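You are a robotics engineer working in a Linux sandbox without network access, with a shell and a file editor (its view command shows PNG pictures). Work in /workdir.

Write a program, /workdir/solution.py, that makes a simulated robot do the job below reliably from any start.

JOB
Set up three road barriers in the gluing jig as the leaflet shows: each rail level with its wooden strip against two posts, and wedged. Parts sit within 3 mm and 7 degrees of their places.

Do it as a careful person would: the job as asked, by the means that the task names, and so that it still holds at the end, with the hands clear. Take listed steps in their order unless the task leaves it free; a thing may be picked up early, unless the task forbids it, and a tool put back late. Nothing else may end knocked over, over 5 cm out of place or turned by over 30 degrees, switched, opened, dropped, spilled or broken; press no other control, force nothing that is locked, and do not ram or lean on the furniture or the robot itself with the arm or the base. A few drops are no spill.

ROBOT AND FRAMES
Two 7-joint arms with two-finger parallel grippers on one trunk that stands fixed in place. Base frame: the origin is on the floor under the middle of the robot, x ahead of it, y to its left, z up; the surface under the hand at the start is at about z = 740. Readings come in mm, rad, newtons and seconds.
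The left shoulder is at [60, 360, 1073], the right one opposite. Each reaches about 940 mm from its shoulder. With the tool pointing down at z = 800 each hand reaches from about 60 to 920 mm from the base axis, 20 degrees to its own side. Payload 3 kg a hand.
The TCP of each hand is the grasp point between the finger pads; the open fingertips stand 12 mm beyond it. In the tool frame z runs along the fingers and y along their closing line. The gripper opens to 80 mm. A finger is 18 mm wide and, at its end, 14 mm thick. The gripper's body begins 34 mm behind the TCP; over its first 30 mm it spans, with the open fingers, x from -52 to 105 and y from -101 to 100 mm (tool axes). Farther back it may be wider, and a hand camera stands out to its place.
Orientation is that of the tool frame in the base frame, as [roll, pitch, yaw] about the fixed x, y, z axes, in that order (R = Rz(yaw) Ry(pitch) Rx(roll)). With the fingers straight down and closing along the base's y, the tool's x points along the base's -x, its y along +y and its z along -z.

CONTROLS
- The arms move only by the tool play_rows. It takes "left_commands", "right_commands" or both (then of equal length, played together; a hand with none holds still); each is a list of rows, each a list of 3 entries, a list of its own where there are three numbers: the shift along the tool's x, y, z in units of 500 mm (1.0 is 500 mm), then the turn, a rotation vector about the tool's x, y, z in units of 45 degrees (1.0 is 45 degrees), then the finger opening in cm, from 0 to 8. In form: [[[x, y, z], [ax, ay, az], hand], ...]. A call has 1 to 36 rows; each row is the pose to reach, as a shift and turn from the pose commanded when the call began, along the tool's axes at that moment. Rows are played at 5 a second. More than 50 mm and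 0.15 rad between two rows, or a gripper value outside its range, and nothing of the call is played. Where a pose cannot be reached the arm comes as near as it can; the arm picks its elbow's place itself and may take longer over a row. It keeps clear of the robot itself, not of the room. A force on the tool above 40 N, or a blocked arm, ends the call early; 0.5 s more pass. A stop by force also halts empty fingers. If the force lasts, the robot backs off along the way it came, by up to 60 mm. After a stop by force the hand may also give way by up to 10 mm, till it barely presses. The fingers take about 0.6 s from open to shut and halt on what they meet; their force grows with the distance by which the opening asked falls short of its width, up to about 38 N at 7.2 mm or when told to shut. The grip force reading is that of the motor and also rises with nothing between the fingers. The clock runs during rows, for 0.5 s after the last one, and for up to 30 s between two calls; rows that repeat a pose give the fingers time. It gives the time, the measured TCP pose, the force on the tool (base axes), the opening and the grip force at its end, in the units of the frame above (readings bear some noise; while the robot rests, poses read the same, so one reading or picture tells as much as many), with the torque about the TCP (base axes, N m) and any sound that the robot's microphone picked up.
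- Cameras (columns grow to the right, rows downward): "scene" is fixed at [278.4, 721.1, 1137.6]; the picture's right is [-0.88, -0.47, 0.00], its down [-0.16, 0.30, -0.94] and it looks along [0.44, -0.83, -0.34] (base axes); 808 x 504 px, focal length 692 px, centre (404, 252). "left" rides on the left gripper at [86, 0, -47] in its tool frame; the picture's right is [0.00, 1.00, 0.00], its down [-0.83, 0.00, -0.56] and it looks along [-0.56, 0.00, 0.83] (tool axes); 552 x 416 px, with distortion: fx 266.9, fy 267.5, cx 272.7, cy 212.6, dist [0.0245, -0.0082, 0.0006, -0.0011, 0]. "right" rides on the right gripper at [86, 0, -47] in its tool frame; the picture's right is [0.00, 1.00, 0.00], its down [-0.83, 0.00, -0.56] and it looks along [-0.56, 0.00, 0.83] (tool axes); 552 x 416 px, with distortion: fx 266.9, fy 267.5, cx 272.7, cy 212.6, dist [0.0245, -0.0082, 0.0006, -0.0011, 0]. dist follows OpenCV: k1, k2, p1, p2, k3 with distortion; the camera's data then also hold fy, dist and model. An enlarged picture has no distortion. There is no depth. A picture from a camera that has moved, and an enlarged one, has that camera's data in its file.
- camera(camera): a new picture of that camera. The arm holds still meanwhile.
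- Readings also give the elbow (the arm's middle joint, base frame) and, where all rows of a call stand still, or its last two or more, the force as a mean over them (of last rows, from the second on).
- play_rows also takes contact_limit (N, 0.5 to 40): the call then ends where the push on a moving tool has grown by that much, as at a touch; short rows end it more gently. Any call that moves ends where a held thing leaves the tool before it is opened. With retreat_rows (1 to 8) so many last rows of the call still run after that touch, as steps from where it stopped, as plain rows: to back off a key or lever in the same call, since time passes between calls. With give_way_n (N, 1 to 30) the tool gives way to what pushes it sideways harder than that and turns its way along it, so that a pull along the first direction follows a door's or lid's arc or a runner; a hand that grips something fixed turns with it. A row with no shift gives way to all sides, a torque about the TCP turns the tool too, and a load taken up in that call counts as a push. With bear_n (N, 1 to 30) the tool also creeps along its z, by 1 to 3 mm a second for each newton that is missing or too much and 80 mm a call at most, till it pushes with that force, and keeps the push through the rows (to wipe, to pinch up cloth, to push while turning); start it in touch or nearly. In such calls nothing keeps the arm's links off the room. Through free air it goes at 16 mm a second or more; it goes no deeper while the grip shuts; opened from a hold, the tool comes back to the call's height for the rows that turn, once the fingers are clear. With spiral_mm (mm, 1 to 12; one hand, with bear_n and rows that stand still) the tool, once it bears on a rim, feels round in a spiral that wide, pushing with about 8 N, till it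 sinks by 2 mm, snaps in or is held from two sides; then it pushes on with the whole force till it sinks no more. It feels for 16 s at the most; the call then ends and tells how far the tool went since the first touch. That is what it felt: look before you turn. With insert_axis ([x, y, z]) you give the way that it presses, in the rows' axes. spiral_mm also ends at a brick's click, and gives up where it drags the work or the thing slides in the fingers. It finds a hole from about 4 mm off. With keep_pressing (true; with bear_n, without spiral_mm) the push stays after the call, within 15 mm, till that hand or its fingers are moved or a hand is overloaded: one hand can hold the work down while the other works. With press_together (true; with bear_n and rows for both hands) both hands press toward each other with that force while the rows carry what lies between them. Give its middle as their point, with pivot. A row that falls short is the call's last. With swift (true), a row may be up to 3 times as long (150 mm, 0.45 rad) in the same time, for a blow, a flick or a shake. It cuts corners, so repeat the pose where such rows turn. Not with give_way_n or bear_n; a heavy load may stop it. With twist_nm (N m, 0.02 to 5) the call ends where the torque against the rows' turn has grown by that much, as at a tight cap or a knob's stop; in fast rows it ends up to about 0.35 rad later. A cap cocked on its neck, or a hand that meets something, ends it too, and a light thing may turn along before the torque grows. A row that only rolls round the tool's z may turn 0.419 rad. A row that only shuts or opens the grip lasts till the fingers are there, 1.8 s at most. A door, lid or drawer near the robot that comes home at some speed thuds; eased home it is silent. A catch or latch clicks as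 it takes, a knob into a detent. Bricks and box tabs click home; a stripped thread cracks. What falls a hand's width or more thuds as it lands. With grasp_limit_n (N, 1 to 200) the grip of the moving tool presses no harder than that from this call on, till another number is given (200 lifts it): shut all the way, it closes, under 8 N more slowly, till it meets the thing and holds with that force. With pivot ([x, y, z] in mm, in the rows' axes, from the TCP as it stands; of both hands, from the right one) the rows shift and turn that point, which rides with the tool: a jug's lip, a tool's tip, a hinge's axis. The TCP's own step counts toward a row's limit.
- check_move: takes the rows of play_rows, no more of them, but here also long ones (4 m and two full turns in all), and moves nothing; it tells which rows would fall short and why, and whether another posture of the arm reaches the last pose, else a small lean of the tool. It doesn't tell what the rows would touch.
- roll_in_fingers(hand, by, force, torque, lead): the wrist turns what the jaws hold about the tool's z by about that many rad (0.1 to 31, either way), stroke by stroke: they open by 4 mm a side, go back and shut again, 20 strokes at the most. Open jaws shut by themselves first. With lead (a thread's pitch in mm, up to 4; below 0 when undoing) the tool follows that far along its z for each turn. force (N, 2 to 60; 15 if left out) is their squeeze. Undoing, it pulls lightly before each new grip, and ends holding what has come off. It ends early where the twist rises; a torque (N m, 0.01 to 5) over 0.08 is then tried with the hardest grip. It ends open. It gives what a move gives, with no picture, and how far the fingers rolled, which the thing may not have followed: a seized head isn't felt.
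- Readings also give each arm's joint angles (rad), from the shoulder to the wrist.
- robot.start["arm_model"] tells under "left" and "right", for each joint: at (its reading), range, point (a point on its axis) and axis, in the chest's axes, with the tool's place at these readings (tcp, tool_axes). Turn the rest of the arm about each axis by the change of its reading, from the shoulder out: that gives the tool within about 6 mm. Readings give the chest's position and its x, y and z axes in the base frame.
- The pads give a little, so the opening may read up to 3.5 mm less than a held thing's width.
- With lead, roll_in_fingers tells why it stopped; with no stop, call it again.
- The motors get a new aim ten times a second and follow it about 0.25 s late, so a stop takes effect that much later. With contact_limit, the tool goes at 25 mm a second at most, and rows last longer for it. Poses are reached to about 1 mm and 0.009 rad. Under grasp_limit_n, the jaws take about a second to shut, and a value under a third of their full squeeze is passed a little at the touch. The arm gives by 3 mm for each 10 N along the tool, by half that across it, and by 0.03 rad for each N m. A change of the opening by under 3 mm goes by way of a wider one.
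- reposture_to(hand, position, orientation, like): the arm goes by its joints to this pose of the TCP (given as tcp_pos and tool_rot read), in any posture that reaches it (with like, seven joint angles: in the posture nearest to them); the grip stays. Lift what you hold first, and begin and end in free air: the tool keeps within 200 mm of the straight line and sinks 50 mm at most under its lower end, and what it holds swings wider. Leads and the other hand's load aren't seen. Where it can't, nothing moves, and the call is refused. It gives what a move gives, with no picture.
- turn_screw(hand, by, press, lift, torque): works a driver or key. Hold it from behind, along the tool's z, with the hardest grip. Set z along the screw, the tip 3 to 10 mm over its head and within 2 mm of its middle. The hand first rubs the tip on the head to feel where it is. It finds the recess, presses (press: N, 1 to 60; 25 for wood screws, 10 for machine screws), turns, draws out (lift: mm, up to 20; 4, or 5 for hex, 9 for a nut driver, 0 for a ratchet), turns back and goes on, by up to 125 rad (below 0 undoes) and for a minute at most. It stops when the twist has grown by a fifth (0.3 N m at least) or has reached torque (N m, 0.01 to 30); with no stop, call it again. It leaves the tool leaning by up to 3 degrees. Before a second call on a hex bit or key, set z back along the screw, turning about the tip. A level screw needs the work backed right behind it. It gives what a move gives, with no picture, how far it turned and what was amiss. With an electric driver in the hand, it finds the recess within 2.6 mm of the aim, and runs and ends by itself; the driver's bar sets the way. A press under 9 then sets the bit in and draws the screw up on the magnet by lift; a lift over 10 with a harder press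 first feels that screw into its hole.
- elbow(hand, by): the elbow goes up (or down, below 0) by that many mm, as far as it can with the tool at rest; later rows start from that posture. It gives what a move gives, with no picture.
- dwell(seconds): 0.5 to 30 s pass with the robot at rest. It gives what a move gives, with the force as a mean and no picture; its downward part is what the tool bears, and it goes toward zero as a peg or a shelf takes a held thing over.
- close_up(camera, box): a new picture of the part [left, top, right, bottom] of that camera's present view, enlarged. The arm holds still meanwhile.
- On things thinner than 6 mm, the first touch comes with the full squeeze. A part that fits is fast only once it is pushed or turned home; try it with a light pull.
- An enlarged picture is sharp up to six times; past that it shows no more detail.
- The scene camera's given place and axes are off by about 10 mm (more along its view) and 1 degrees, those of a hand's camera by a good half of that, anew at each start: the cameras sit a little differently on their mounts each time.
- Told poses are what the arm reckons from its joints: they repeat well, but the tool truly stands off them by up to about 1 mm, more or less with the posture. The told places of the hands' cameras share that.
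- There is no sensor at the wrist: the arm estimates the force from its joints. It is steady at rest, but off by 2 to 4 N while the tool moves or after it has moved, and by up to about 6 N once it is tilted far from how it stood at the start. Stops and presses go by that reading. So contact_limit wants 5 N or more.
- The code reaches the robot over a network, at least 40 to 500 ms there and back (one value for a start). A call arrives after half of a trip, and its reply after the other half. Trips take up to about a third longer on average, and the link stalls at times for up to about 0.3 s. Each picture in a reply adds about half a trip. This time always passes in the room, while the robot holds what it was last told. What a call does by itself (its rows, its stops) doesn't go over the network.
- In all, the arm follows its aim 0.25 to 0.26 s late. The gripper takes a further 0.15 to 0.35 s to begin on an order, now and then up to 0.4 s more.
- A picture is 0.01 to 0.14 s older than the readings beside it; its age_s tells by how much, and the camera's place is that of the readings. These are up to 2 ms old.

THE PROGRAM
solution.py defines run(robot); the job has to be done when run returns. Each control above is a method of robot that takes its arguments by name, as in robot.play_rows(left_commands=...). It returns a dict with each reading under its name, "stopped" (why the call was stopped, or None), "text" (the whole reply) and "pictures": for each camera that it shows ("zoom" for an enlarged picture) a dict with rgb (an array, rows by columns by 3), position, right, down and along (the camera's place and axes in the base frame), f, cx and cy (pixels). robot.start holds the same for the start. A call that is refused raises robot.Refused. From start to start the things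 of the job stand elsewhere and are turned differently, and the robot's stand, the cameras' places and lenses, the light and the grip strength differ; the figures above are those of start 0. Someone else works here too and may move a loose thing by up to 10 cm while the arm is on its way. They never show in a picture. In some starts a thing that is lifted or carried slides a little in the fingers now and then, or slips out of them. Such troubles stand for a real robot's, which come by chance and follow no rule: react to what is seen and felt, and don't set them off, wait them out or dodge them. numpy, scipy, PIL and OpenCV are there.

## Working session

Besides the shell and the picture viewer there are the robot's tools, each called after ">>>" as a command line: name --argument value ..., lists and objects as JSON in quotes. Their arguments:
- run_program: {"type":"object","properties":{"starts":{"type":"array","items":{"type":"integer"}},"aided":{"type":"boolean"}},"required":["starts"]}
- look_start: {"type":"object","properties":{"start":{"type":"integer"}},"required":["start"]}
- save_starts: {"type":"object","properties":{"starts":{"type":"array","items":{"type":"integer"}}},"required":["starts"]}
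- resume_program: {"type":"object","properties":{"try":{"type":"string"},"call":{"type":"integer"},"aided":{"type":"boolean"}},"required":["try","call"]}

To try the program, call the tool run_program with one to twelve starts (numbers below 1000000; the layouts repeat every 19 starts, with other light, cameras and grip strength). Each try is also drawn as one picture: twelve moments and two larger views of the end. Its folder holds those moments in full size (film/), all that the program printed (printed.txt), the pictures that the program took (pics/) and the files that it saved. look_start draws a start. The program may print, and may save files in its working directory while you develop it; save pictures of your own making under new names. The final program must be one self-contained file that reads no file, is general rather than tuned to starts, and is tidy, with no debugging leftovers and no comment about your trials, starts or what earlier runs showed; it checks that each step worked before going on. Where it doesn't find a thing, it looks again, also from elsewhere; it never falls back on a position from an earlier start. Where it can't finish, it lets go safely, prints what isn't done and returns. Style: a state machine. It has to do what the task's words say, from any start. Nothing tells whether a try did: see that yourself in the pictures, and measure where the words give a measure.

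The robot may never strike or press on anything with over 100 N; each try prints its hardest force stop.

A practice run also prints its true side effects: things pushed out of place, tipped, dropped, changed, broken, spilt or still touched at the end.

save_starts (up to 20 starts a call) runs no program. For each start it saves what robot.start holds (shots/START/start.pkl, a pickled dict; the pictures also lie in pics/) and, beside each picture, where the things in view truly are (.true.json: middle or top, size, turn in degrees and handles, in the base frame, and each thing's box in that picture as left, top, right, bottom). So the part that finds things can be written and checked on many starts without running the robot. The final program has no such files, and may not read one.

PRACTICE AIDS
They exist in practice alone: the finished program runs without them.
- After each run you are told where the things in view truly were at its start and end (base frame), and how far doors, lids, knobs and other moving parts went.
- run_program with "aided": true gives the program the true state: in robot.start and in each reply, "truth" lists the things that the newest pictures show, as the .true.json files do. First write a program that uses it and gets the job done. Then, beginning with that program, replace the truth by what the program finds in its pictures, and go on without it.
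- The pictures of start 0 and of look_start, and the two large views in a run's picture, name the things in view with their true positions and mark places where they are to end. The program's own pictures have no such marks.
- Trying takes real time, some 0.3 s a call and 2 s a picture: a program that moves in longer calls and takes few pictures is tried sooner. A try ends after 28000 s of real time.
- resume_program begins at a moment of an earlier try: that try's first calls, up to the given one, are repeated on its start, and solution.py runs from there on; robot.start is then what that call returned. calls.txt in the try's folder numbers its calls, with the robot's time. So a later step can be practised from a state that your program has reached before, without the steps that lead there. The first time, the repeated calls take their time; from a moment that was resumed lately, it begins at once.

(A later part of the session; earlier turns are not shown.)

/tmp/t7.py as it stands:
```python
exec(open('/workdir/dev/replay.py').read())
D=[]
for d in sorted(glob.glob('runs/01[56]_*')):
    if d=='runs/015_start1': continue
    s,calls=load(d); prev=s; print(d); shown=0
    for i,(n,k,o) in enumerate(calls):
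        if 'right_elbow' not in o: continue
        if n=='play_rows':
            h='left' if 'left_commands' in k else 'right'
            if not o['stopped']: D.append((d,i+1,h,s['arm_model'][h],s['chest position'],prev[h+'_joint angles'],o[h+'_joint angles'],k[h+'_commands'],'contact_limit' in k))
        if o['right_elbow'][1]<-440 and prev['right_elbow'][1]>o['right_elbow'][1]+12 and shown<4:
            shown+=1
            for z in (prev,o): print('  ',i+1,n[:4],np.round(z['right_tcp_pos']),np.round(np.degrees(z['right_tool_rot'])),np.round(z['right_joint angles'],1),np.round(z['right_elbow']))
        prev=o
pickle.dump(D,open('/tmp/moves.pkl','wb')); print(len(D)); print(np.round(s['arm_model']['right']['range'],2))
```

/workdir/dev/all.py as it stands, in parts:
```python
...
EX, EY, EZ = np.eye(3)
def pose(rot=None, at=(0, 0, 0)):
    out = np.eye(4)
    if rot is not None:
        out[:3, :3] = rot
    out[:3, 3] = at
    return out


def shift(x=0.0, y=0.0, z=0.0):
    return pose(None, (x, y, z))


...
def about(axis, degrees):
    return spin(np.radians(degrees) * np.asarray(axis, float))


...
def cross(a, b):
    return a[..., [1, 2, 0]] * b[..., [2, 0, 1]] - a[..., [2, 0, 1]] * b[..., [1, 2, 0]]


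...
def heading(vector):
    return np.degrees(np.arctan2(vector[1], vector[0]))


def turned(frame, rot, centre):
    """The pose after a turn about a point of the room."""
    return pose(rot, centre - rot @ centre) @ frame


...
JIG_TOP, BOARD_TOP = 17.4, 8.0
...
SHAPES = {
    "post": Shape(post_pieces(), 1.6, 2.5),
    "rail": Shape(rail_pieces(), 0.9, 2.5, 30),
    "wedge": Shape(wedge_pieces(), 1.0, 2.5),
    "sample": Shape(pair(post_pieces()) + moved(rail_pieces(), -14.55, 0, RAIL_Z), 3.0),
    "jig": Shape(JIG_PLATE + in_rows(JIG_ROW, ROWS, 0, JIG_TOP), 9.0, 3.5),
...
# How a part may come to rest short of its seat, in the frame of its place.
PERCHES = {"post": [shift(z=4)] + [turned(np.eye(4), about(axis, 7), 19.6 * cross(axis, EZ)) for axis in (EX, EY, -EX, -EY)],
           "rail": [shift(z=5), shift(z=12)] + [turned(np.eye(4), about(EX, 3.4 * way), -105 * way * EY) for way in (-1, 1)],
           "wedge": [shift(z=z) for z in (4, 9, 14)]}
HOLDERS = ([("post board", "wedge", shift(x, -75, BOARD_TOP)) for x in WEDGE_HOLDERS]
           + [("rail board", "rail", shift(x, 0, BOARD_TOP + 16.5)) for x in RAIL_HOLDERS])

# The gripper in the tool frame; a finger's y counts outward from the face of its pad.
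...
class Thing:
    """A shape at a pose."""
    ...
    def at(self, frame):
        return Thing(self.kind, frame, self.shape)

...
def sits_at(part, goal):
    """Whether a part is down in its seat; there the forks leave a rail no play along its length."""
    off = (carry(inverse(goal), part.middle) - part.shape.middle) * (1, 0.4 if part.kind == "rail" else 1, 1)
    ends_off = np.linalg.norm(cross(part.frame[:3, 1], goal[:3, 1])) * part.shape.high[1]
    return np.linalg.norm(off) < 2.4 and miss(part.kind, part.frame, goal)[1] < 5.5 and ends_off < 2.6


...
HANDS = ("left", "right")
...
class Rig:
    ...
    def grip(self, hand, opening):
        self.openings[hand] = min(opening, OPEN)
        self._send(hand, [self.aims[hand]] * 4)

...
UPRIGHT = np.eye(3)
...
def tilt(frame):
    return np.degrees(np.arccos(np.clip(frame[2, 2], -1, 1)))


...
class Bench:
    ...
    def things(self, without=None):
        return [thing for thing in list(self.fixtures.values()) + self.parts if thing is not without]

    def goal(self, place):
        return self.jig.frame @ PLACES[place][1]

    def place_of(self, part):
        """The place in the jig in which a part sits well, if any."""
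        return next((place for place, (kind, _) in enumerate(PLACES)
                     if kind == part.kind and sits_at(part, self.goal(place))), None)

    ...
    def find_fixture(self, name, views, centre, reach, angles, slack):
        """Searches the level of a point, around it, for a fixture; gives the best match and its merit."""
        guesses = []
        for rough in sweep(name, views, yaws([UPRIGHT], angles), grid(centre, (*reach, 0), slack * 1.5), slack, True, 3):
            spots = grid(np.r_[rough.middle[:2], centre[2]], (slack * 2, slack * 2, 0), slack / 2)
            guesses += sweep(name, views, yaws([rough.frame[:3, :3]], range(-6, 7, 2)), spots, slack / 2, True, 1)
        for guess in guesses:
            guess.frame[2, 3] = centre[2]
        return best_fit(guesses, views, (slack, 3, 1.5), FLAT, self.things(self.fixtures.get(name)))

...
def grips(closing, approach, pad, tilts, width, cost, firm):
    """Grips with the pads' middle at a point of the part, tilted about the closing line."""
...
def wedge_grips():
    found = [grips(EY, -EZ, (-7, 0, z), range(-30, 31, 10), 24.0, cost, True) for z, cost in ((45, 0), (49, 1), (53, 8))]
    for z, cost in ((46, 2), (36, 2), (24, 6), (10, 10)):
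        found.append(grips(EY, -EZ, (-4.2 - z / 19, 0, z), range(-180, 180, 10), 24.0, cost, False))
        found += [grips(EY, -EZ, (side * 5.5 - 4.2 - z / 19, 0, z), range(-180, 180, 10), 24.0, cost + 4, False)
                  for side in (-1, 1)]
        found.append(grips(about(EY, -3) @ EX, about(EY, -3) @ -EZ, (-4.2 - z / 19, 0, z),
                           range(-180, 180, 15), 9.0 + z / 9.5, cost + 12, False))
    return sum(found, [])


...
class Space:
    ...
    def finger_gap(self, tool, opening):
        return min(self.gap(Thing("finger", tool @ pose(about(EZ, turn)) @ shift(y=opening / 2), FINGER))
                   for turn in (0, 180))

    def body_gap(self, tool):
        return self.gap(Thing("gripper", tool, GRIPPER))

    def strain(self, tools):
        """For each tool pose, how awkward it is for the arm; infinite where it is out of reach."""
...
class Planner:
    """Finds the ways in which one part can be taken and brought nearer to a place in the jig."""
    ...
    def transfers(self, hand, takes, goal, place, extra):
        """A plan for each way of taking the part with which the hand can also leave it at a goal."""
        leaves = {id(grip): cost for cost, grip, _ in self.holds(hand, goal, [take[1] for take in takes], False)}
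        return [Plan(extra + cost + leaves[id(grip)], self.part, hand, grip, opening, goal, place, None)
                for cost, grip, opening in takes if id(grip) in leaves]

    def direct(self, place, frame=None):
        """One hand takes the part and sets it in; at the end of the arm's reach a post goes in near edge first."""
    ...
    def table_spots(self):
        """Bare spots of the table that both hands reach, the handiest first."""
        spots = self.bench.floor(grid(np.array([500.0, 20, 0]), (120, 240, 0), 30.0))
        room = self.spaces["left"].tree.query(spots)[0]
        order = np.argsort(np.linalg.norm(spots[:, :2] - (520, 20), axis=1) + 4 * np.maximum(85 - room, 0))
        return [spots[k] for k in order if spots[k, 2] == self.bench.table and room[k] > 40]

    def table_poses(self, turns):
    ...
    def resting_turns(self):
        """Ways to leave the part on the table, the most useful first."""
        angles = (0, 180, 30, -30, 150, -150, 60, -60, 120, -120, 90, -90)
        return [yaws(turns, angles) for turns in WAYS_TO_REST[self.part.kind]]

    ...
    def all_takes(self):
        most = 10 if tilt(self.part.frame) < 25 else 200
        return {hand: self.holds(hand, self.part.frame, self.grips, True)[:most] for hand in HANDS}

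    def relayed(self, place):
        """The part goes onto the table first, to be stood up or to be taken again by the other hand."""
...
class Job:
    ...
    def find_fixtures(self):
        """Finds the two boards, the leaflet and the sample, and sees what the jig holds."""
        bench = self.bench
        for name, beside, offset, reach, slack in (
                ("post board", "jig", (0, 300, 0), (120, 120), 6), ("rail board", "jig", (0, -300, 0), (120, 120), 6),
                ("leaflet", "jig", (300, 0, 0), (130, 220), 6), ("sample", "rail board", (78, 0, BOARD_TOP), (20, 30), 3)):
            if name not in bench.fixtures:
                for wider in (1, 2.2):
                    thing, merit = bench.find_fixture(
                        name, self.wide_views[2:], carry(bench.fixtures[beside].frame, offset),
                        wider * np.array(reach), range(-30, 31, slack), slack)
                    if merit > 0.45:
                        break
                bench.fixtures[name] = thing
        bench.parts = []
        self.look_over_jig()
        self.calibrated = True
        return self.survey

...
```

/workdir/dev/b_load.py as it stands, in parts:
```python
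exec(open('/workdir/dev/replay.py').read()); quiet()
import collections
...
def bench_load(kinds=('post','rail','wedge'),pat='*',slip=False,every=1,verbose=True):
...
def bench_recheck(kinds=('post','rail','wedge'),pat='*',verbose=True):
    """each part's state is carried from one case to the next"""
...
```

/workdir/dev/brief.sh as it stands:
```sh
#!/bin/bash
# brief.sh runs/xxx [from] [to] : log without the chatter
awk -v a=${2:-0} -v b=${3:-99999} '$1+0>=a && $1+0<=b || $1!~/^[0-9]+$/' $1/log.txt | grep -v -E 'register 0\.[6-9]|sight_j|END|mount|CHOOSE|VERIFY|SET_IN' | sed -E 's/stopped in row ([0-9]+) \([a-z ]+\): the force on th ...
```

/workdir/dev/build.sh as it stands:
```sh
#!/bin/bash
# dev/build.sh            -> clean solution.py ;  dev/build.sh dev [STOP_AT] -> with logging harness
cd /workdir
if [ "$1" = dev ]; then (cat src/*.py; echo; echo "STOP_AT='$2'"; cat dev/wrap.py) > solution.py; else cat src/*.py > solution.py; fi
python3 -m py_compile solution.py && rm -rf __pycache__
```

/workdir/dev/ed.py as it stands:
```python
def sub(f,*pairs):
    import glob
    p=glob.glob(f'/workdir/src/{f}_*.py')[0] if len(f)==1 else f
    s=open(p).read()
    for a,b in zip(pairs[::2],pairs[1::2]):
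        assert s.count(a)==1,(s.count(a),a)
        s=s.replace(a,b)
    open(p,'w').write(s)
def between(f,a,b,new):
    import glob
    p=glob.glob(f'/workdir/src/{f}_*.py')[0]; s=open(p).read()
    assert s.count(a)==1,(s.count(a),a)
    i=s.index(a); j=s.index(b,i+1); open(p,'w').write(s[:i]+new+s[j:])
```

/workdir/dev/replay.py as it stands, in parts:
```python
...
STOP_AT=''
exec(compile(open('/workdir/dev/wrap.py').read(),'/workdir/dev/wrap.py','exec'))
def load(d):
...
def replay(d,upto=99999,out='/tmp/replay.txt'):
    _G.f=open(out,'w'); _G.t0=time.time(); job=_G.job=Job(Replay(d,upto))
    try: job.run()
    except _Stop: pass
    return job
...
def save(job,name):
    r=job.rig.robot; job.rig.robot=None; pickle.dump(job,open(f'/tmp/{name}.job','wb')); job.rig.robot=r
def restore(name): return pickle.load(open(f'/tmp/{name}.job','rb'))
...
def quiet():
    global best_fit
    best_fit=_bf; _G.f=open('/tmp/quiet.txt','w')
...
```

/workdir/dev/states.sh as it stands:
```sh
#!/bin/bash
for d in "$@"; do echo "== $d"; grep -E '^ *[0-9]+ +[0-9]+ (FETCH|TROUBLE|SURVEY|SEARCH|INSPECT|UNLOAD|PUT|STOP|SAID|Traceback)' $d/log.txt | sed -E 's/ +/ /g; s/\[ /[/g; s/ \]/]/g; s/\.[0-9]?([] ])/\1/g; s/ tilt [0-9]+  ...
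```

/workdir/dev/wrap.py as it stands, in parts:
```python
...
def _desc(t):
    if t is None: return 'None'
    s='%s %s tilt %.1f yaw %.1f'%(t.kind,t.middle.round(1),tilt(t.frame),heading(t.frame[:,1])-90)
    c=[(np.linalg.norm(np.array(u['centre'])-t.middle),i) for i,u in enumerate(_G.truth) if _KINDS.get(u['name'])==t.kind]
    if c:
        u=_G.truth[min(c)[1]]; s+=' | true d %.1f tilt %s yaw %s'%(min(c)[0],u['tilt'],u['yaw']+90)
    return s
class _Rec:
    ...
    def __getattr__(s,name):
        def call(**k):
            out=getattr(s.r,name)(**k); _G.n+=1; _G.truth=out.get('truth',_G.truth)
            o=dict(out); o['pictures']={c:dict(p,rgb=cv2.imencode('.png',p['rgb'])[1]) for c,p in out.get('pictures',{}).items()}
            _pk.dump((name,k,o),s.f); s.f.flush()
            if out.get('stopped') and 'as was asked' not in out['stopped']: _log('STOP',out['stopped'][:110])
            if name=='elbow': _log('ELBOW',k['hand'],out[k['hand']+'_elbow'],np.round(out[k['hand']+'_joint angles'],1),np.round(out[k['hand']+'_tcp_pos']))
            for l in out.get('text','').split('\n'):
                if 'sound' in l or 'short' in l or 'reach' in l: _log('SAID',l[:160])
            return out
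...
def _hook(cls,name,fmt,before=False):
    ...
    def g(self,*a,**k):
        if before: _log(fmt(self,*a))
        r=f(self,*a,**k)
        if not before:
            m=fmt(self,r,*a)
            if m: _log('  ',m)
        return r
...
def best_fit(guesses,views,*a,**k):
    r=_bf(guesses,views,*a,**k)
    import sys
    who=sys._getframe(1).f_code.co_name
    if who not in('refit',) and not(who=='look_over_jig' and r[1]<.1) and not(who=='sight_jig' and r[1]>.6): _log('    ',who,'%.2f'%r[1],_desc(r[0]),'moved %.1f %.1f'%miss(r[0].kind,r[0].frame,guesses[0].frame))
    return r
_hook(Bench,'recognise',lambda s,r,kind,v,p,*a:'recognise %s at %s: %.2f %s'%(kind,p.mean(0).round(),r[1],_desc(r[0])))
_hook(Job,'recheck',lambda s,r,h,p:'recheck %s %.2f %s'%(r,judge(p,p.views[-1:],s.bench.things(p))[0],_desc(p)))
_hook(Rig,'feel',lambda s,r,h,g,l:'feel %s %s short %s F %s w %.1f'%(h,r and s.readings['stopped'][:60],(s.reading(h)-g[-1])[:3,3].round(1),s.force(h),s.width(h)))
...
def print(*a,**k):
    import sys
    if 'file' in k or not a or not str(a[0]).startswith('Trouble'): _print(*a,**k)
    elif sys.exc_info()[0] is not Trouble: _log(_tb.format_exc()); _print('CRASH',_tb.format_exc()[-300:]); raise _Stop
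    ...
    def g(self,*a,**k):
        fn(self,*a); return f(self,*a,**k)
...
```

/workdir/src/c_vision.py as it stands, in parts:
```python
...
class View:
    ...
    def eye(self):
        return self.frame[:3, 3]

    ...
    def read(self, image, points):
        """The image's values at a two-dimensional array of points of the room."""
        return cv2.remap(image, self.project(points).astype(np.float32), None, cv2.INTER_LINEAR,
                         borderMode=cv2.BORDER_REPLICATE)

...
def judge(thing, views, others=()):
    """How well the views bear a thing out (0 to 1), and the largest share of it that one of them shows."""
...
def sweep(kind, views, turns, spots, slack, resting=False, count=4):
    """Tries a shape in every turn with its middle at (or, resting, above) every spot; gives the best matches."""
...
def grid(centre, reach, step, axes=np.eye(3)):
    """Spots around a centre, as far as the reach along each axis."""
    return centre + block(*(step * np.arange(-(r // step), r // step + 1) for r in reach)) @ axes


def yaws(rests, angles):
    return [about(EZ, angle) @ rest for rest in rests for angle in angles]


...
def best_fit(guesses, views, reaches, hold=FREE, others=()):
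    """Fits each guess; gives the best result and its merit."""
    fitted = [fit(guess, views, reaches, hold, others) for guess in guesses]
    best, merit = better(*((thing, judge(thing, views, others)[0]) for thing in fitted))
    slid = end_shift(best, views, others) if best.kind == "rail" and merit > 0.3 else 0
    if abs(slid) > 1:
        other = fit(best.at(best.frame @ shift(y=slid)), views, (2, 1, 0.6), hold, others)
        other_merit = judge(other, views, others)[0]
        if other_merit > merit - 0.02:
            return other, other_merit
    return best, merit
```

```bash
cd /workdir; export OMP_NUM_THREADS=1; sed -i 's/if other_merit > merit - 0.02:/if other_merit > merit - 0.06:/' src/c_vision.py
(python3 -c "exec(open('/workdir/dev/b_load.py').read()); bench_load(('rail',),'01[67]*'); bench_recheck(('rail',),'017*')" > /tmp/A.txt 2>&1 & python3 -c "exec(open('/workdir/dev/b_load.py').read()); bench_load(('rail',),'01[67]*',slip=True)" > /tmp/B.txt 2>&1; wait); cat /tmp/A.txt; echo ======; cat /tmp/B.txt; awk 'length>120{print FILENAME": "FNR": "length}' src/*.py
```

```text
unregistered 016_1 323
   016_5 285 rail 2 [-0.2  5.6  0.7] 1.3 0.8
   016_5 291 rail 2 [ 0.3  2.9 -0.3] 0.0 0.82
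   016_5 320 rail 2 [ 0.6 10.5 -0.3] 0.3 0.81
   016_5 331 rail 2 [-1.1  2.3  0.8] 0.6 0.91
unregistered 016_6 344
   016_7 424 rail 2 [-0.5  2.2  1.2] 0.6 0.68
   017_2 410 rail 1 [-0.3 -0.5  0.2] 5.6 0.84
('rail', 1) 9 bias [-0.27  0.02  0.04] d med 0.67 p90 1.25 bad 1 tilt p90 3.3 merit min 0.83 med 0.88
('rail', 2) 105 bias [ 0.02 -0.13  0.22] d med 0.74 p90 1.59 bad 5 tilt p90 1.0 merit min 0.68 med 0.85
s 118
   017_5 117 rail True doubt 1 [-13.8 166.2  -3. ] tilt 90 90.0 0.36
   017_5 144 rail False doubt 1 [-13.8 166.2  -3. ] tilt 90 90.0 0.0
   017_8 117 rail True doubt 1 [ 25.6 159.5  -3.3] tilt 90 90.0 0.38
   017_8 146 rail False doubt 1 [ 25.6 159.5  -3.3] tilt 90 90.0 0.0
('rail', False) 14 bias [0.58 0.49 0.54] d med 1.36 p90 113.67 bad 2 merit min 0.36 med 0.84
('rail', True) 15 bias [0.19 0.94 0.74] d med 1.39 p90 1.86 bad 0 merit min 0.70 med 0.85
s 23
======
unregistered 016_1 323
   016_5 331 rail 2 [-1.1  2.3  0.8] 0.6 0.91
   016_5 344 rail 2 [-0.8  6.4 -0. ] 0.4 0.82
   016_6 340 rail 1 [-7.1  0.8  7.1] 0.0 0.84
unregistered 016_6 344
   016_7 434 rail 2 [-0.2  5.8 -1. ] 0.1 0.7
   017_2 410 rail 1 [-2.2 -1.7 -1.4] 5.6 0.82
   017_2 415 rail 2 [-0.7 -0.5 -0.1] 4.9 0.79
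   017_8 369 rail 2 [-0.2  0.   3.3] 0.9 0.68
('rail', 1) 9 bias [-0.02 -0.03 -0.38] d med 1.26 p90 4.50 bad 2 tilt p90 3.3 merit min 0.82 med 0.84
('rail', 2) 73 bias [-0.01 -0.12  0.17] d med 0.79 p90 1.69 bad 5 tilt p90 0.8 merit min 0.68 med 0.85
s 184
src/b_models.py: 101: 125
src/b_models.py: 102: 125
src/f_bench.py: 104: 121
src/g_plan.py: 43: 121
src/h_job.py: 299: 123
```

```bash
cd /workdir; python3 - <<'EOF'
exec(open('/workdir/dev/ed.py').read())
sub('b','''PERCHES = {"post": [shift(z=4)] + [turned(np.eye(4), about(axis, 7), 19.6 * cross(axis, EZ)) for axis in (EX, EY, -EX, -EY)],
           "rail": [shift(z=5), shift(z=12)] + [turned(np.eye(4), about(EX, 3.4 * way), -105 * way * EY) for way in (-1, 1)],
           "wedge": [shift(z=z) for z in (4, 9, 14)]}
''','''PERCHES = {
    "post": [shift(z=4)] + [turned(np.eye(4), about(axis, 7), 19.6 * cross(axis, EZ)) for axis in (EX, EY, -EX, -EY)],
    "rail": [shift(z=5), shift(z=12)] + [turned(np.eye(4), about(EX, 3.4 * way), -105 * way * EY) for way in (-1, 1)],
    "wedge": [shift(z=z) for z in (4, 9, 14)],
}
''')
sub('f','''        guesses = []
        for rough in sweep(name, views, yaws([UPRIGHT], angles), grid(centre, (*reach, 0), slack * 1.5), slack, True, 3):
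''','''        guesses, spots = [], grid(centre, (*reach, 0), slack * 1.5)
        for rough in sweep(name, views, yaws([UPRIGHT], angles), spots, slack, True, 3):
''')
sub('g','''    found = [grips(EY, -EZ, (-7, 0, z), range(-30, 31, 10), 24.0, cost, True) for z, cost in ((45, 0), (49, 1), (53, 8))]
''','''    found = [grips(EY, -EZ, (-7, 0, z), range(-30, 31, 10), 24.0, cost, True)
             for z, cost in ((45, 0), (49, 1), (53, 8))]
''')
sub('h','''                ("post board", "jig", (0, 300, 0), (120, 120), 6), ("rail board", "jig", (0, -300, 0), (120, 120), 6),
                ("leaflet", "jig", (300, 0, 0), (130, 220), 6), ("sample", "rail board", (78, 0, BOARD_TOP), (20, 30), 3)):
''','''                ("post board", "jig", (0, 300, 0), (120, 120), 6),
                ("rail board", "jig", (0, -300, 0), (120, 120), 6),
                ("leaflet", "jig", (300, 0, 0), (130, 220), 6),
                ("sample", "rail board", (78, 0, BOARD_TOP), (20, 30), 3)):
''')
EOF
sed -i "s/if who not in('refit',) and/if who not in('refit','tried','find_in') and/" dev/wrap.py
python3 - <<'EOF'
exec(open('/workdir/dev/ed.py').read())
sub('/workdir/dev/wrap.py',"_hook(Job,'recheck',","""_hook(Bench,'find_in',lambda s,r,seat,*a:r[1]>.1 and (r[1]<.68 or not sits_at(r[0],seat.frame)) and 'find_in %.2f %s'%(r[1],_desc(r[0])))
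_hook(Job,'measure_load',lambda s,r,v:'load %d %.2f %s'%(len(v),judge(r,v,s.bench.things())[0],_desc(r)))
_hook(Job,'recheck',""","if 'sound' in l or 'short' in l or 'reach' in l:","if name!='elbow' and ('sound' in l or 'short' in l or 'reach' in l):")
EOF
rm -rf dev/src_v5; cp -r src dev/src_v5; dev/build.sh dev; df -h /workdir | tail -1
```

```text
/dev/vda        252G  5.7G   76G   8% /
```

>>> run_program --starts '[19,22,23,25]' --aided true

```text
start 19: the program ran to its end; ended at 1077 s after 597 calls; force stops 0; side effects: none; picture: runs/018_start19/film.png
truly, at the start (base frame, mm): gluing jig middle [740.0, -120.0, 763.0], turned -90.0 degrees; large barrier post middle [602.0, 284.0, 759.0], turned -3.0 degrees; large barrier post middle [654.0, 135.0, 767.0], turned 52.0 degrees; large barrier rail middle [612.0, -476.0, 743.0], turned 88.0 degrees; red wedge middle [673.0, 80.0, 774.0], turned -90.0 degrees; large barrier post middle [819.0, 334.0, 759.0], turned 165.0 degrees; large barrier post middle [740.0, 153.0, 767.0], turned -88.0 degrees; large barrier rail middle [679.0, -441.0, 751.0], turned 89.0 degrees; red wedge middle [738.0, 80.0, 774.0], turned -89.0 degrees; large barrier post middle [815.0, 257.0, 767.0], turned 85.0 degrees; large barrier post middle [810.0, 153.0, 767.0], turned -94.0 degrees; large barrier rail middle [747.0, -397.0, 764.0], turned -91.0 degrees; red wedge middle [756.0, 83.0, 774.0], turned -82.0 degrees; post board middle [740.0, 155.0, 755.0], turned -90.0 degrees; green rag middle [727.0, 426.0, 761.0], its own corners [[732.0, 486.0, 742.0], [645.0, 451.0, 742.0], [802.0, 447.0, 764.0], [829.0, 438.0, 741.0]], 24% lying open; rail board middle [742.0, -396.0, 754.0], turned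 -91.0 degrees
truly, at the end (base frame, mm): gluing jig middle [740.0, -120.0, 763.0], turned -90.0 degrees; large barrier post middle [816.0, -50.0, 776.0], turned 90.0 degrees; large barrier post middle [816.0, -190.0, 776.0], turned 90.0 degrees; large barrier rail middle [737.0, -120.0, 784.0], turned 90.0 degrees; red wedge middle [790.0, -120.0, 783.0], turned -90.0 degrees; large barrier post middle [752.0, -50.0, 776.0], turned 90.0 degrees; large barrier post middle [688.0, -50.0, 776.0], turned -90.0 degrees; large barrier rail middle [673.0, -120.0, 784.0], turned -90.0 degrees; red wedge middle [726.0, -120.0, 783.0], turned -90.0 degrees; large barrier post middle [752.0, -190.0, 776.0], turned -90.0 degrees; large barrier post middle [688.0, -190.0, 776.0], turned -90.0 degrees; large barrier rail middle [801.0, -120.0, 784.0], turned -90.0 degrees; red wedge middle [663.0, -120.0, 783.0], turned -90.0 degrees; rail board middle [743.0, -397.0, 754.0], turned -91.0 degrees
All three barriers are set up and wedged.
real s 1032 troubles 1 wall -736

start 22: the program ran to its end; ended at 1036 s after 614 calls; force stops 0; side effects: none; picture: runs/018_start22/film.png
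truly, at the start (base frame, mm): gluing jig middle [649.0, -67.0, 763.0], turned -94.0 degrees; large barrier post middle [483.0, 293.0, 759.0], turned -51.0 degrees; large barrier post middle [514.0, 212.0, 763.0], turned 115.0 degrees; large barrier rail middle [457.0, -323.0, 743.0], turned 126.0 degrees; red wedge middle [461.0, 181.0, 766.0], turned -44.0 degrees; large barrier post middle [629.0, 362.0, 759.0], turned 108.0 degrees; large barrier post middle [640.0, 203.0, 767.0], turned -88.0 degrees; large barrier rail middle [603.0, -376.0, 764.0], turned -94.0 degrees; red wedge middle [677.0, 112.0, 774.0], turned 104.0 degrees; large barrier post middle [747.0, 332.0, 763.0], turned -130.0 degrees; large barrier post middle [727.0, 189.0, 767.0], turned 112.0 degrees; large barrier rail middle [648.0, -379.0, 764.0], turned -94.0 degrees; red wedge middle [788.0, 134.0, 745.0], turned 108.0 degrees; post board middle [640.0, 205.0, 755.0], turned -90.0 degrees; rail board middle [643.0, -379.0, 754.0], turned -94.0 degrees; finished sample barrier middle [721.0, -385.0, 767.0], turned -94.0 degrees
truly, at the end (base frame, mm): gluing jig middle [649.0, -67.0, 763.0], turned -94.0 degrees; large barrier post middle [720.0, -142.0, 776.0], turned -95.0 degrees; large barrier post middle [603.0, 7.0, 776.0], turned 86.0 degrees; large barrier rail middle [582.0, -62.0, 784.0], turned -94.0 degrees; red wedge middle [699.0, -70.0, 783.0], turned -94.0 degrees; large barrier post middle [656.0, -137.0, 776.0], turned 86.0 degrees; large barrier post middle [666.0, 2.0, 776.0], turned -94.0 degrees; large barrier rail middle [710.0, -72.0, 784.0], turned -94.0 degrees; red wedge middle [635.0, -65.0, 783.0], turned -94.0 degrees; large barrier post middle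 [592.0, -133.0, 776.0], turned 86.0 degrees; large barrier post middle [730.0, -3.0, 776.0], turned 86.0 degrees; large barrier rail middle [646.0, -67.0, 784.0], turned -94.0 degrees; red wedge middle [441.0, 20.0, 745.0], turned 60.0 degrees; rail board middle [643.0, -379.0, 754.0], turned -94.0 degrees; green rag middle [627.0, 476.0, 761.0], its own corners [[631.0, 537.0, 742.0], [545.0, 501.0, 742.0], [701.0, 497.0, 764.0], [729.0, 489.0, 741.0]], 24% lying open; finished sample barrier middle [720.0, -385.0, 767.0], turned -94.0 degrees
Not done: 1 of 3 wedges are not in place.
real s 1043 troubles 12 wall -687

start 23: the program ran to its end; ended at 930 s after 562 calls; force stops 0; side effects: none; picture: runs/018_start23/film.png
truly, at the start (base frame, mm): gluing jig middle [640.0, -70.0, 763.0], turned -90.0 degrees; large barrier post middle [456.0, 138.0, 759.0], turned 26.0 degrees; large barrier post middle [570.0, 203.0, 767.0], turned -93.0 degrees; large barrier rail middle [541.0, -382.0, 751.0], turned -105.0 degrees; red wedge middle [520.0, 125.0, 766.0], turned -150.0 degrees; large barrier post middle [699.0, 389.0, 759.0], turned -23.0 degrees; large barrier post middle [640.0, 203.0, 767.0], turned -88.0 degrees; large barrier rail middle [595.0, -345.0, 764.0], turned -92.0 degrees; red wedge middle [613.0, 134.0, 774.0], turned 24.0 degrees; large barrier post middle [724.0, 325.0, 765.0], turned 16.0 degrees; large barrier post middle [763.0, 208.0, 763.0], turned 52.0 degrees; large barrier rail middle [640.0, -347.0, 764.0], turned -92.0 degrees; red wedge middle [697.0, 175.0, 774.0], turned -42.0 degrees; rail board middle [635.0, -347.0, 754.0], turned -92.0 degrees; finished sample barrier middle [713.0, -349.0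, 767.0], turned -92.0 degrees; green rag middle [627.0, 476.0, 761.0], its own corners [[631.0, 537.0, 742.0], [545.0, 501.0, 742.0], [701.0, 497.0, 764.0], [729.0, 489.0, 741.0]], 24% lying open
truly, at the end (base frame, mm): gluing jig middle [640.0, -70.0, 763.0], turned -90.0 degrees; large barrier post middle [716.0, -140.0, 776.0], turned 90.0 degrees; large barrier post middle [652.0, -139.0, 776.0], turned -90.0 degrees; large barrier rail middle [573.0, -70.0, 784.0], turned -90.0 degrees; red wedge middle [691.0, -70.0, 783.0], turned -90.0 degrees; large barrier post middle [716.0, 0.0, 776.0], turned -90.0 degrees; large barrier post middle [652.0, 0.0, 776.0], turned -90.0 degrees; large barrier rail middle [637.0, -69.0, 784.0], turned -90.0 degrees; red wedge middle [563.0, -69.0, 783.0], turned -90.0 degrees; large barrier post middle [588.0, -140.0, 776.0], turned -90.0 degrees; large barrier post middle [588.0, 0.0, 776.0], turned -90.0 degrees; large barrier rail middle [701.0, -69.0, 784.0], turned -90.0 degrees; red wedge middle [626.0, -70.0, 783.0], turned -90.0 degrees; rail board middle [635.0, -347.0, 754.0], turned -92.0 degrees; green rag middle [627.0, 476.0, 761.0], its own corners [[631.0, 537.0, 742.0], [545.0, 501.0, 742.0], [701.0, 497.0, 764.0], [729.0, 489.0, 741.0]], 24% lying open; finished sample barrier middle [713.0, -349.0, 767.0], turned -92.0 degrees
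All three barriers are set up and wedged.
real s 916 troubles 0 wall -685

start 25: the program ran to its end; ended at 807 s after 541 calls; force stops 0; side effects: none; picture: runs/018_start25/film.png
truly, at the start (base frame, mm): gluing jig middle [690.0, -70.0, 763.0], turned -90.0 degrees; large barrier post middle [465.0, 201.0, 759.0], turned 78.0 degrees; large barrier post middle [535.0, 133.0, 759.0], turned -67.0 degrees; large barrier rail middle [501.0, -343.0, 743.0], turned 37.0 degrees; red wedge middle [612.0, 73.0, 766.0], turned 6.0 degrees; large barrier post middle [697.0, 340.0, 763.0], turned 130.0 degrees; large barrier post middle [690.0, 203.0, 767.0], turned -88.0 degrees; large barrier rail middle [646.0, -356.0, 764.0], turned -100.0 degrees; red wedge middle [674.0, 82.0, 766.0], turned -2.0 degrees; large barrier post middle [769.0, 330.0, 764.0], turned 68.0 degrees; large barrier post middle [788.0, 208.0, 767.0], turned 79.0 degrees; large barrier rail middle [690.0, -364.0, 764.0], turned -100.0 degrees; red wedge middle [714.0, 109.0, 774.0], turned 36.0 degrees; green rag middle [677.0, 476.0, 761.0], its own corners [[682.0, 536.0, 742.0], [595.0, 501.0, 742.0], [752.0, 497.0, 764.0], [779.0, 488.0, 741.0]], 24% lying open; post board middle [690.0, 205.0, 755.0], turned -90.0 degrees; rail board middle [685.0, -363.0, 754.0], turned -100.0 degrees
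truly, at the end (base frame, mm): gluing jig middle [690.0, -70.0, 763.0], turned -90.0 degrees; large barrier post middle [766.0, -140.0, 776.0], turned 90.0 degrees; large barrier post middle [702.0, -140.0, 776.0], turned -90.0 degrees; large barrier rail middle [623.0, -70.0, 784.0], turned 90.0 degrees; red wedge middle [677.0, -70.0, 783.0], turned -90.0 degrees; large barrier post middle [638.0, 0.0, 776.0], turned 90.0 degrees; large barrier post middle [702.0, 0.0, 776.0], turned -90.0 degrees; large barrier rail middle [751.0, -70.0, 784.0], turned -90.0 degrees; red wedge middle [741.0, -70.0, 783.0], turned -90.0 degrees; large barrier post middle [766.0, 0.0, 776.0], turned -90.0 degrees; large barrier post middle [638.0, -140.0, 776.0], turned 90.0 degrees; large barrier rail middle [687.0, -70.0, 784.0], turned -90.0 degrees; red wedge middle [612.0, -70.0, 783.0], turned -90.0 degrees; rail board middle [686.0, -363.0, 754.0], turned -100.0 degrees; green rag middle [677.0, 476.0, 761.0], its own corners [[682.0, 536.0, 742.0], [595.0, 501.0, 742.0], [752.0, 497.0, 764.0], [779.0, 488.0, 741.0]], 24% lying open; finished sample barrier middle [762.0, -377.0, 767.0], turned -100.0 degrees
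All three barriers are set up and wedged.
real s 862 troubles 0 wall -686
```

```bash
cd /workdir; dev/states.sh runs/018_start22 | tail -32; dev/brief.sh runs/018_start22 440 620 | grep -v -E 'update|recheck True 0\.[6-9].*d [01]\.|track|look_over_jig 0' | cut -c1-190 | tail -70
```

```text
== runs/018_start22
99 SURVEY
156 right post [483 293 758] d 0 cost 4 open 36 place 0
185 left post [727 188 766] d 0 cost 3 open 36 place 1
213 left post [630 361 758] d 1 cost 3 open 36 place 2
236 left post [640 202 766] d 0 cost 4 open 36 place 3
259 left post [747 330 762] tilt 16 yaw -220 d 1 cost 4 open 36 lean 16 place 4
284 right post [513 211 763] tilt 10 yaw 24 d 0 cost 6 open 36 lean 17 place 5
312 INSPECT
324 right rail [602 -376 764] d 0 cost 4 open 21 place 6
350 INSPECT
361 right rail [647 -379 766] tilt 1 yaw -4 d 2 cost 4 open 21 lean 1 place 7
389 INSPECT
400 right rail [457 -323 743] tilt 90 yaw 36 d 0 cost 41 open 35 place 8 HANDOVER
444 INSPECT
452 right wedge [461 180 765] d 0 cost 3 open 38 place 9
476 left wedge [676 111 773] d 0 cost 7 open 38 place 10
506 left wedge [787 133 744] tilt 84 yaw -162 d 1 cost 58 open 38 lean 6 place None
526 TROUBLE no wedge can be brought to its place
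536 SURVEY
556 TROUBLE no wedge can be brought to its place
564 SURVEY
584 TROUBLE no wedge can be brought to its place
592 SURVEY
612 TROUBLE no wedge can be brought to its place
612 UNLOAD
440 753 feel left False short [-0.2 0.4 -0.9] F [-1.3 -0.3 -1.3] w 13.9
444 758 INSPECT
452 772 FETCH right wedge [461. 180.4 765.7] tilt 0.0 yaw 45.6 | true d 0.6 tilt 0 yaw 46.0 cost 3 grip [-7. 0. 52.] w24 open 38 lean 0 place 9 goal [706. -72. 757.]
457 780 feel right False short [-0.8 -0.1 0.4] F [-1.8 -2. -0.5] w 38.4
459 783 shut right -> 23.1 F [-1.9 -1.7 -0.4] grip 38.2
460 785 feel right False short [-0.5 0.4 0.] F [-2.2 -1.2 -1.5] w 23.1
464 792 load 2 0.93 wedge [697.3 -71.1 862.7] tilt 0.4 yaw -4.0 | true d 1.4 tilt 0 yaw -4.0
465 795 feel right False short [0.1 1.2 0.5] F [1.3 1.7 -1.] w 23.1
467 797 load 2 0.88 wedge [697.8 -70.4 809.1] tilt 0.1 yaw -4.5 | true d 0.4 tilt 0 yaw -4.0
468 798 feel right False short [0.3 1. 2.7] F [-3.7 -1.8 5.8] w 23.1
470 800 load 2 0.92 wedge [698.5 -70.8 783.] tilt 0.0 yaw -4.2 | true d 1.0 tilt 0 yaw -4.0
472 803 feel right False short [0.6 0.7 -0.1] F [-0.9 0.4 -0.8] w 31.1
476 806 FETCH left wedge [676.9 111.1 773.7] tilt 0.0 yaw -166.5 | true d 0.9 tilt 0 yaw 194.0 cost 7 grip [-7. 0. 52.] w24 open 38 lean 0 place 10 goal [642. -67. 757.]
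481 811 untwist left q [0.2 -0. -0.1 2.1 -0. 1. -0.4] off 0.7 0.4
486 817 feel left False short [-0.7 -0.5 0.2] F [1.3 1.3 -1.] w 38.2
488 820 shut left -> 23.1 F [1.2 1.7 -1.4] grip 38.0
489 821 feel left False short [-0.6 0.3 0.1] F [-1.5 0.4 -2.] w 23.1
494 829 load 2 0.95 wedge [631.7 -66.7 864.6] tilt 0.6 yaw -4.6 | true d 0.9 tilt 1 yaw -4.0
495 831 feel left False short [-0.3 0. 0.8] F [-0.8 0.6 -1.7] w 23.1
497 833 load 2 0.97 wedge [633.3 -66.3 809.7] tilt 0.3 yaw -4.4 | true d 0.8 tilt 0 yaw -4.0
498 835 feel left TOUCH5 short [-0. 0.3 2.6] F [-1.4 1. 2.5] w 23.1
500 837 load 2 0.94 wedge [634.6 -66.2 783.1] tilt 0.4 yaw -4.4 | true d 0.5 tilt 0 yaw -4.0
502 839 feel left False short [0.7 -0.1 -0.6] F [-1.4 0.6 0.1] w 31.1
506 844 FETCH left wedge [787.8 133.2 744.3] tilt 84.0 yaw -162.4 | true d 1.1 tilt 84 yaw 198.0 cost 58 grip [4. 0. 24.] w24 open 38 lean 6 place None goal [417. 33. 749.]
508 847 recheck True 0.54 wedge [787.6 133.6 744.3] tilt 84.0 yaw -162.5 | true d 0.9 tilt 84 yaw 198.0
510 850 feel left False short [-0.4 0.4 0.6] F [-1.5 -0.5 0.] w 38.2
512 854 shut left -> 23.1 F [-0.9 -0.6 -1.] grip 38.0
513 856 feel left False short [0.1 -0.1 0.8] F [-3.1 0.9 -1.1] w 23.1
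514 857 SET_DOWN
517 864 load 2 0.84 wedge [439.9 19.9 841.5] tilt 84.2 yaw -210.0 | true d 1.2 tilt 84 yaw 150.0
518 867 feel left False short [0.2 0.2 -0.1] F [-2.2 -1.2 2.1] w 23.1
520 868 load 2 0.87 wedge [440.2 20. 756.] tilt 84.0 yaw -210.0 | true d 0.8 tilt 84 yaw 150.0
521 870 feel left TOUCH3 short [0.1 -0.7 5.3] F [-2.5 1.2 2.5] w 23.1
523 871 feel left False short [0. -0.2 0.] F [-0.6 1.3 -0.8] w 31.1
526 878 TROUBLE no wedge can be brought to its place
526 878 RECOVER
527 881 feel left False short [0.1 0.6 -0.2] F [2.2 0.4 -0.2] w 79.9
528 882 feel left False short [0.1 -0.1 -0.3] F [-0.3 1.2 -0.2] w 79.9
528 882 TAKE_STOCK
536 893 SURVEY
543 901 recognise wedge at [441. 1. 768.]: 0.98 wedge [440.5 19.6 744.3] tilt 84.0 yaw -209.9 | true d 0.9 tilt 84 yaw 150.0
547 905 untwist left q [0.4 -0. -0.3 2.1 -0. 1. -0.4] off 0.7 0.1
552 917 doubts wedge [440.1 19.5 744.3] tilt 84.0 yaw -209.8 | true d 1.2 tilt 84 yaw 150.0
556 927 TROUBLE no wedge can be brought to its place
556 927 RECOVER
556 927 TAKE_STOCK
564 939 SURVEY
571 947 recognise wedge at [442. 1. 768.]: 0.97 wedge [440.6 19.7 744.3] tilt 84.0 yaw -209.9 | true d 0.9 tilt 84 yaw 150.0
575 950 untwist left q [0.3 -0. -0.2 2.1 -0. 1. -0.4] off 0.6 0.3
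580 966 doubts wedge [440.3 19.8 744.3] tilt 84.0 yaw -209.8 | true d 1.0 tilt 84 yaw 150.0
584 981 TROUBLE no wedge can be brought to its place
584 981 RECOVER
584 981 TAKE_STOCK
592 995 SURVEY
599 1002 recognise wedge at [441. 1. 768.]: 0.98 wedge [440.4 19.7 744.3] tilt 84.0 yaw -210.0 | true d 1.0 tilt 84 yaw 150.0
603 1006 untwist left q [0.2 -0. -0.1 2.1 -0. 1. -0.4] off 0.5 0.3
608 1022 doubts wedge [440. 19.7 744.3] tilt 84.0 yaw -209.8 | true d 1.2 tilt 84 yaw 150.0
612 1037 TROUBLE no wedge can be brought to its place
612 1037 FINISH
612 1037 UNLOAD
```

```bash
cd /workdir; export OMP_NUM_THREADS=1; cat > /tmp/t5.py <<'EOF'
exec(open('/workdir/dev/replay.py').read())
job=replay('runs/018_start22',526); save(job,'s22')
EOF
time python3 /tmp/t5.py; tail -3 /tmp/replay.txt
```

```text
526   93 CHOOSE
526  100 TROUBLE no wedge can be brought to its place
526  100 RECOVER
real	1m41.631s
user	1m40.427s
sys	0m1.571s
```

```bash
cd /workdir; export OMP_NUM_THREADS=1; cat > /tmp/t5.py <<'EOF'
exec(open('/workdir/dev/replay.py').read()); quiet()
job=restore('s22'); b=job.bench
for t in b.things(): t.shape=SHAPES[t.kind]
print(b.table,b.wall,len(b.cloth),b.failures,len(b.parts))
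w=Thing('wedge',job.plan.goal.copy()); print(w.middle,w.bottom)
for dz in (0,-0.5,-1.0):
    p=Planner(job.rig,b,w.at(shift(z=dz)@w.frame)); T=p.all_takes()
    for h in HANDS:
        print(dz,h,len(T[h]),sorted({(round(np.degrees(np.arctan2(g.frame[0,2],-g.frame[2,2]))),round(g.width)) for c,g,o in T[h]}))
    r=p.relayed(11); print(r and (r.cost,r.hand,tilt(r.goal),r.grip.frame[:3,3]))
EOF
time python3 /tmp/t5.py
```

```text
739.7295807066179 -687.3621404107057 2691 [] 11Traceback (most recent call last):
  File "/tmp/t5.py", line 5, in <module>
    w=Thing('wedge',job.plan.goal.copy()); print(w.middle,w.bottom)
                    ^^^^^^^^^^^^^
AttributeError: 'NoneType' object has no attribute 'goal'

real	0m1.789s
user	0m1.137s
sys	0m0.253s
```

```bash
cd /workdir; export OMP_NUM_THREADS=1; python3 - <<'EOF'
s=open('/tmp/t5.py').read()
s=s.replace("w=Thing('wedge',job.plan.goal.copy());","R=about(EZ,150)@about(EY,-84); w=Thing('wedge',pose(R,np.array([440.4,19.7,744.3])-R@SHAPES['wedge'].middle));")
open('/tmp/t5.py','w').write(s)
EOF
time python3 /tmp/t5.py
```

```text
739.7295807066179 -687.3621404107057 2691 [] 11
[440.4  19.7 744.3] 739.7285955391793
0 left 31 [(-110, 24), (-90, 24), (-80, 24), (-70, 24), (-60, 24), (-50, 24)]
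0 right 39 [(-130, 24), (-120, 24), (-110, 24), (-100, 24), (-90, 24), (-80, 24), (-70, 24), (-60, 24), (-50, 24)]
None
-0.5 left 27 [(-110, 24), (-90, 24), (-80, 24), (-70, 24), (-60, 24), (-50, 24)]
-0.5 right 33 [(-130, 24), (-120, 24), (-110, 24), (-100, 24), (-90, 24), (-80, 24), (-70, 24), (-60, 24), (-50, 24)]
None
-1.0 left 21 [(-110, 24), (-90, 24), (-80, 24), (-70, 24), (-60, 24)]
-1.0 right 24 [(-130, 24), (-120, 24), (-110, 24), (-100, 24), (-90, 24), (-80, 24), (-70, 24), (-60, 24)]
None
real	0m21.178s
user	0m20.854s
sys	0m0.299s
```

```bash
cd /workdir; export OMP_NUM_THREADS=1; head -5 /tmp/t5.py > /tmp/t7.py; cat >> /tmp/t7.py <<'EOF'
p=Planner(job.rig,b,w); T=p.all_takes()
poses=p.table_poses(p.resting_turns()[0]); print(len(poses), [s[:2].round() for s in p.table_spots()[:22:7]])
for g in poses[:24]:
    d=p.direct(11,g)
    print(g[:3,3].round(),round(heading(g[:,0])),[len(p.transfers(h,T[h],g,None,0)) for h in HANDS],d and round(d.cost))
for h in HANDS:
    sp=p.spaces[h]
    for g in [g for g in p.grips if g.firm]:
        t=b.goal(11)@g.frame
        if abs(g.frame[0,2])<.2: print(h,g.frame[:3,3].round(),sp.strain(t).round(),round(sp.body_gap(t),1),round(sp.finger_gap(t,27.6),1))
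for t in b.parts: print(_desc(t),b.place_of(t))
EOF
python3 /tmp/t7.py
```

```text
739.7295807066179 -687.3621404107057 2691 [] 11
[440.4  19.7 744.3] 739.7285955391793
48 [array([440.,  20.]), array([470., -10.]), array([410.,  80.]), array([ 440., -100.])]
[447.  20. 740.] 0 [0, 0] 3
[433.  20. 740.] 180 [0, 0] 6
[446.  24. 740.] 30 [0, 0] 3
[446.  16. 740.] -30 [0, 0] 3
[434.  24. 740.] 150 [0, 0] 5
[434.  16. 740.] -150 [0, 0] 5
[444.  26. 740.] 60 [0, 0] 3
[444.  14. 740.] -60 [0, 0] 3
[436.  26. 740.] 120 [0, 0] 4
[436.  14. 740.] -120 [0, 0] 4
[440.  27. 740.] 90 [0, 0] 3
[440.  13. 740.] -90 [0, 0] 4
[477. -10. 740.] 0 [0, 0] 3
[463. -10. 740.] 180 [0, 0] 7
[476.  -6. 740.] 30 [0, 0] 3
[476. -14. 740.] -30 [0, 0] 3
[464.  -6. 740.] 150 [0, 0] 5
[464. -14. 740.] -150 [0, 0] 5
[474.  -4. 740.] 60 [0, 0] 3
[474. -16. 740.] -60 [0, 0] 3
[466.  -4. 740.] 120 [0, 0] 4
[466. -16. 740.] -120 [0, 0] 4
[470.  -3. 740.] 90 [0, 0] 4
[470. -17. 740.] -90 [0, 0] 4
left [-8.  0. 48.] [1.] 20.0 0.3
left [-8.  0. 48.] [4.] 20.0 0.3
left [-7.  0. 48.] [0.] 20.0 0.2
left [-7.  0. 48.] [4.] 20.0 0.2
left [-6.  0. 48.] [1.] 20.0 0.3
left [-6.  0. 48.] [5.] 20.0 0.3
left [-8.  0. 52.] [1.] 20.0 4.2
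left [-8.  0. 52.] [4.] 20.0 4.2
left [-7.  0. 52.] [0.] 20.0 3.1
left [-7.  0. 52.] [4.] 20.0 3.1
left [-6.  0. 52.] [1.] 20.0 3.3
left [-6.  0. 52.] [5.] 20.0 3.3
left [-8.  0. 56.] [1.] 20.0 8.2
left [-8.  0. 56.] [4.] 20.0 8.2
left [-7.  0. 56.] [0.] 20.0 6.9
left [-7.  0. 56.] [4.] 20.0 6.9
left [-6.  0. 56.] [1.] 20.0 6.5
left [-6.  0. 56.] [5.] 20.0 6.5
right [-8.  0. 48.] [2.] 20.0 0.3
right [-8.  0. 48.] [4.] 20.0 0.3
right [-7.  0. 48.] [0.] 20.0 0.2
right [-7.  0. 48.] [4.] 20.0 0.2
right [-6.  0. 48.] [1.] 20.0 0.3
right [-6.  0. 48.] [5.] 20.0 0.3
right [-8.  0. 52.] [1.] 20.0 4.2
right [-8.  0. 52.] [4.] 20.0 4.2
right [-7.  0. 52.] [0.] 20.0 3.1
right [-7.  0. 52.] [4.] 20.0 3.1
right [-6.  0. 52.] [1.] 20.0 3.3
right [-6.  0. 52.] [5.] 20.0 3.3
right [-8.  0. 56.] [1.] 20.0 8.2
right [-8.  0. 56.] [4.] 20.0 8.2
right [-7.  0. 56.] [0.] 20.0 6.9
right [-7.  0. 56.] [4.] 20.0 6.9
right [-6.  0. 56.] [1.] 20.0 6.5
right [-6.  0. 56.] [5.] 20.0 6.5
post [ 719.4 -142.7  775.7] tilt 0.0 yaw -4.1 0
post [729.8  -3.3 775.7] tilt 0.0 yaw -4.2 1
post [ 655.7 -138.   775.7] tilt 0.0 yaw -4.0 2
post [665.7   1.7 775.7] tilt 0.0 yaw -4.2 3
post [ 591.2 -133.1  775.7] tilt 0.0 yaw -4.2 4
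post [602.1   6.5 775.7] tilt 0.0 yaw -4.1 5
rail [709.8 -72.5 783.9] tilt 0.0 yaw -4.2 6
rail [645.9 -67.4 783.9] tilt 0.0 yaw -4.2 7
rail [581.9 -62.7 783.9] tilt 0.0 yaw -4.2 8
wedge [698.6 -70.9 783.1] tilt 0.0 yaw -4.3 9
wedge [634.5 -66.1 783.1] tilt 0.0 yaw -4.1 10
```

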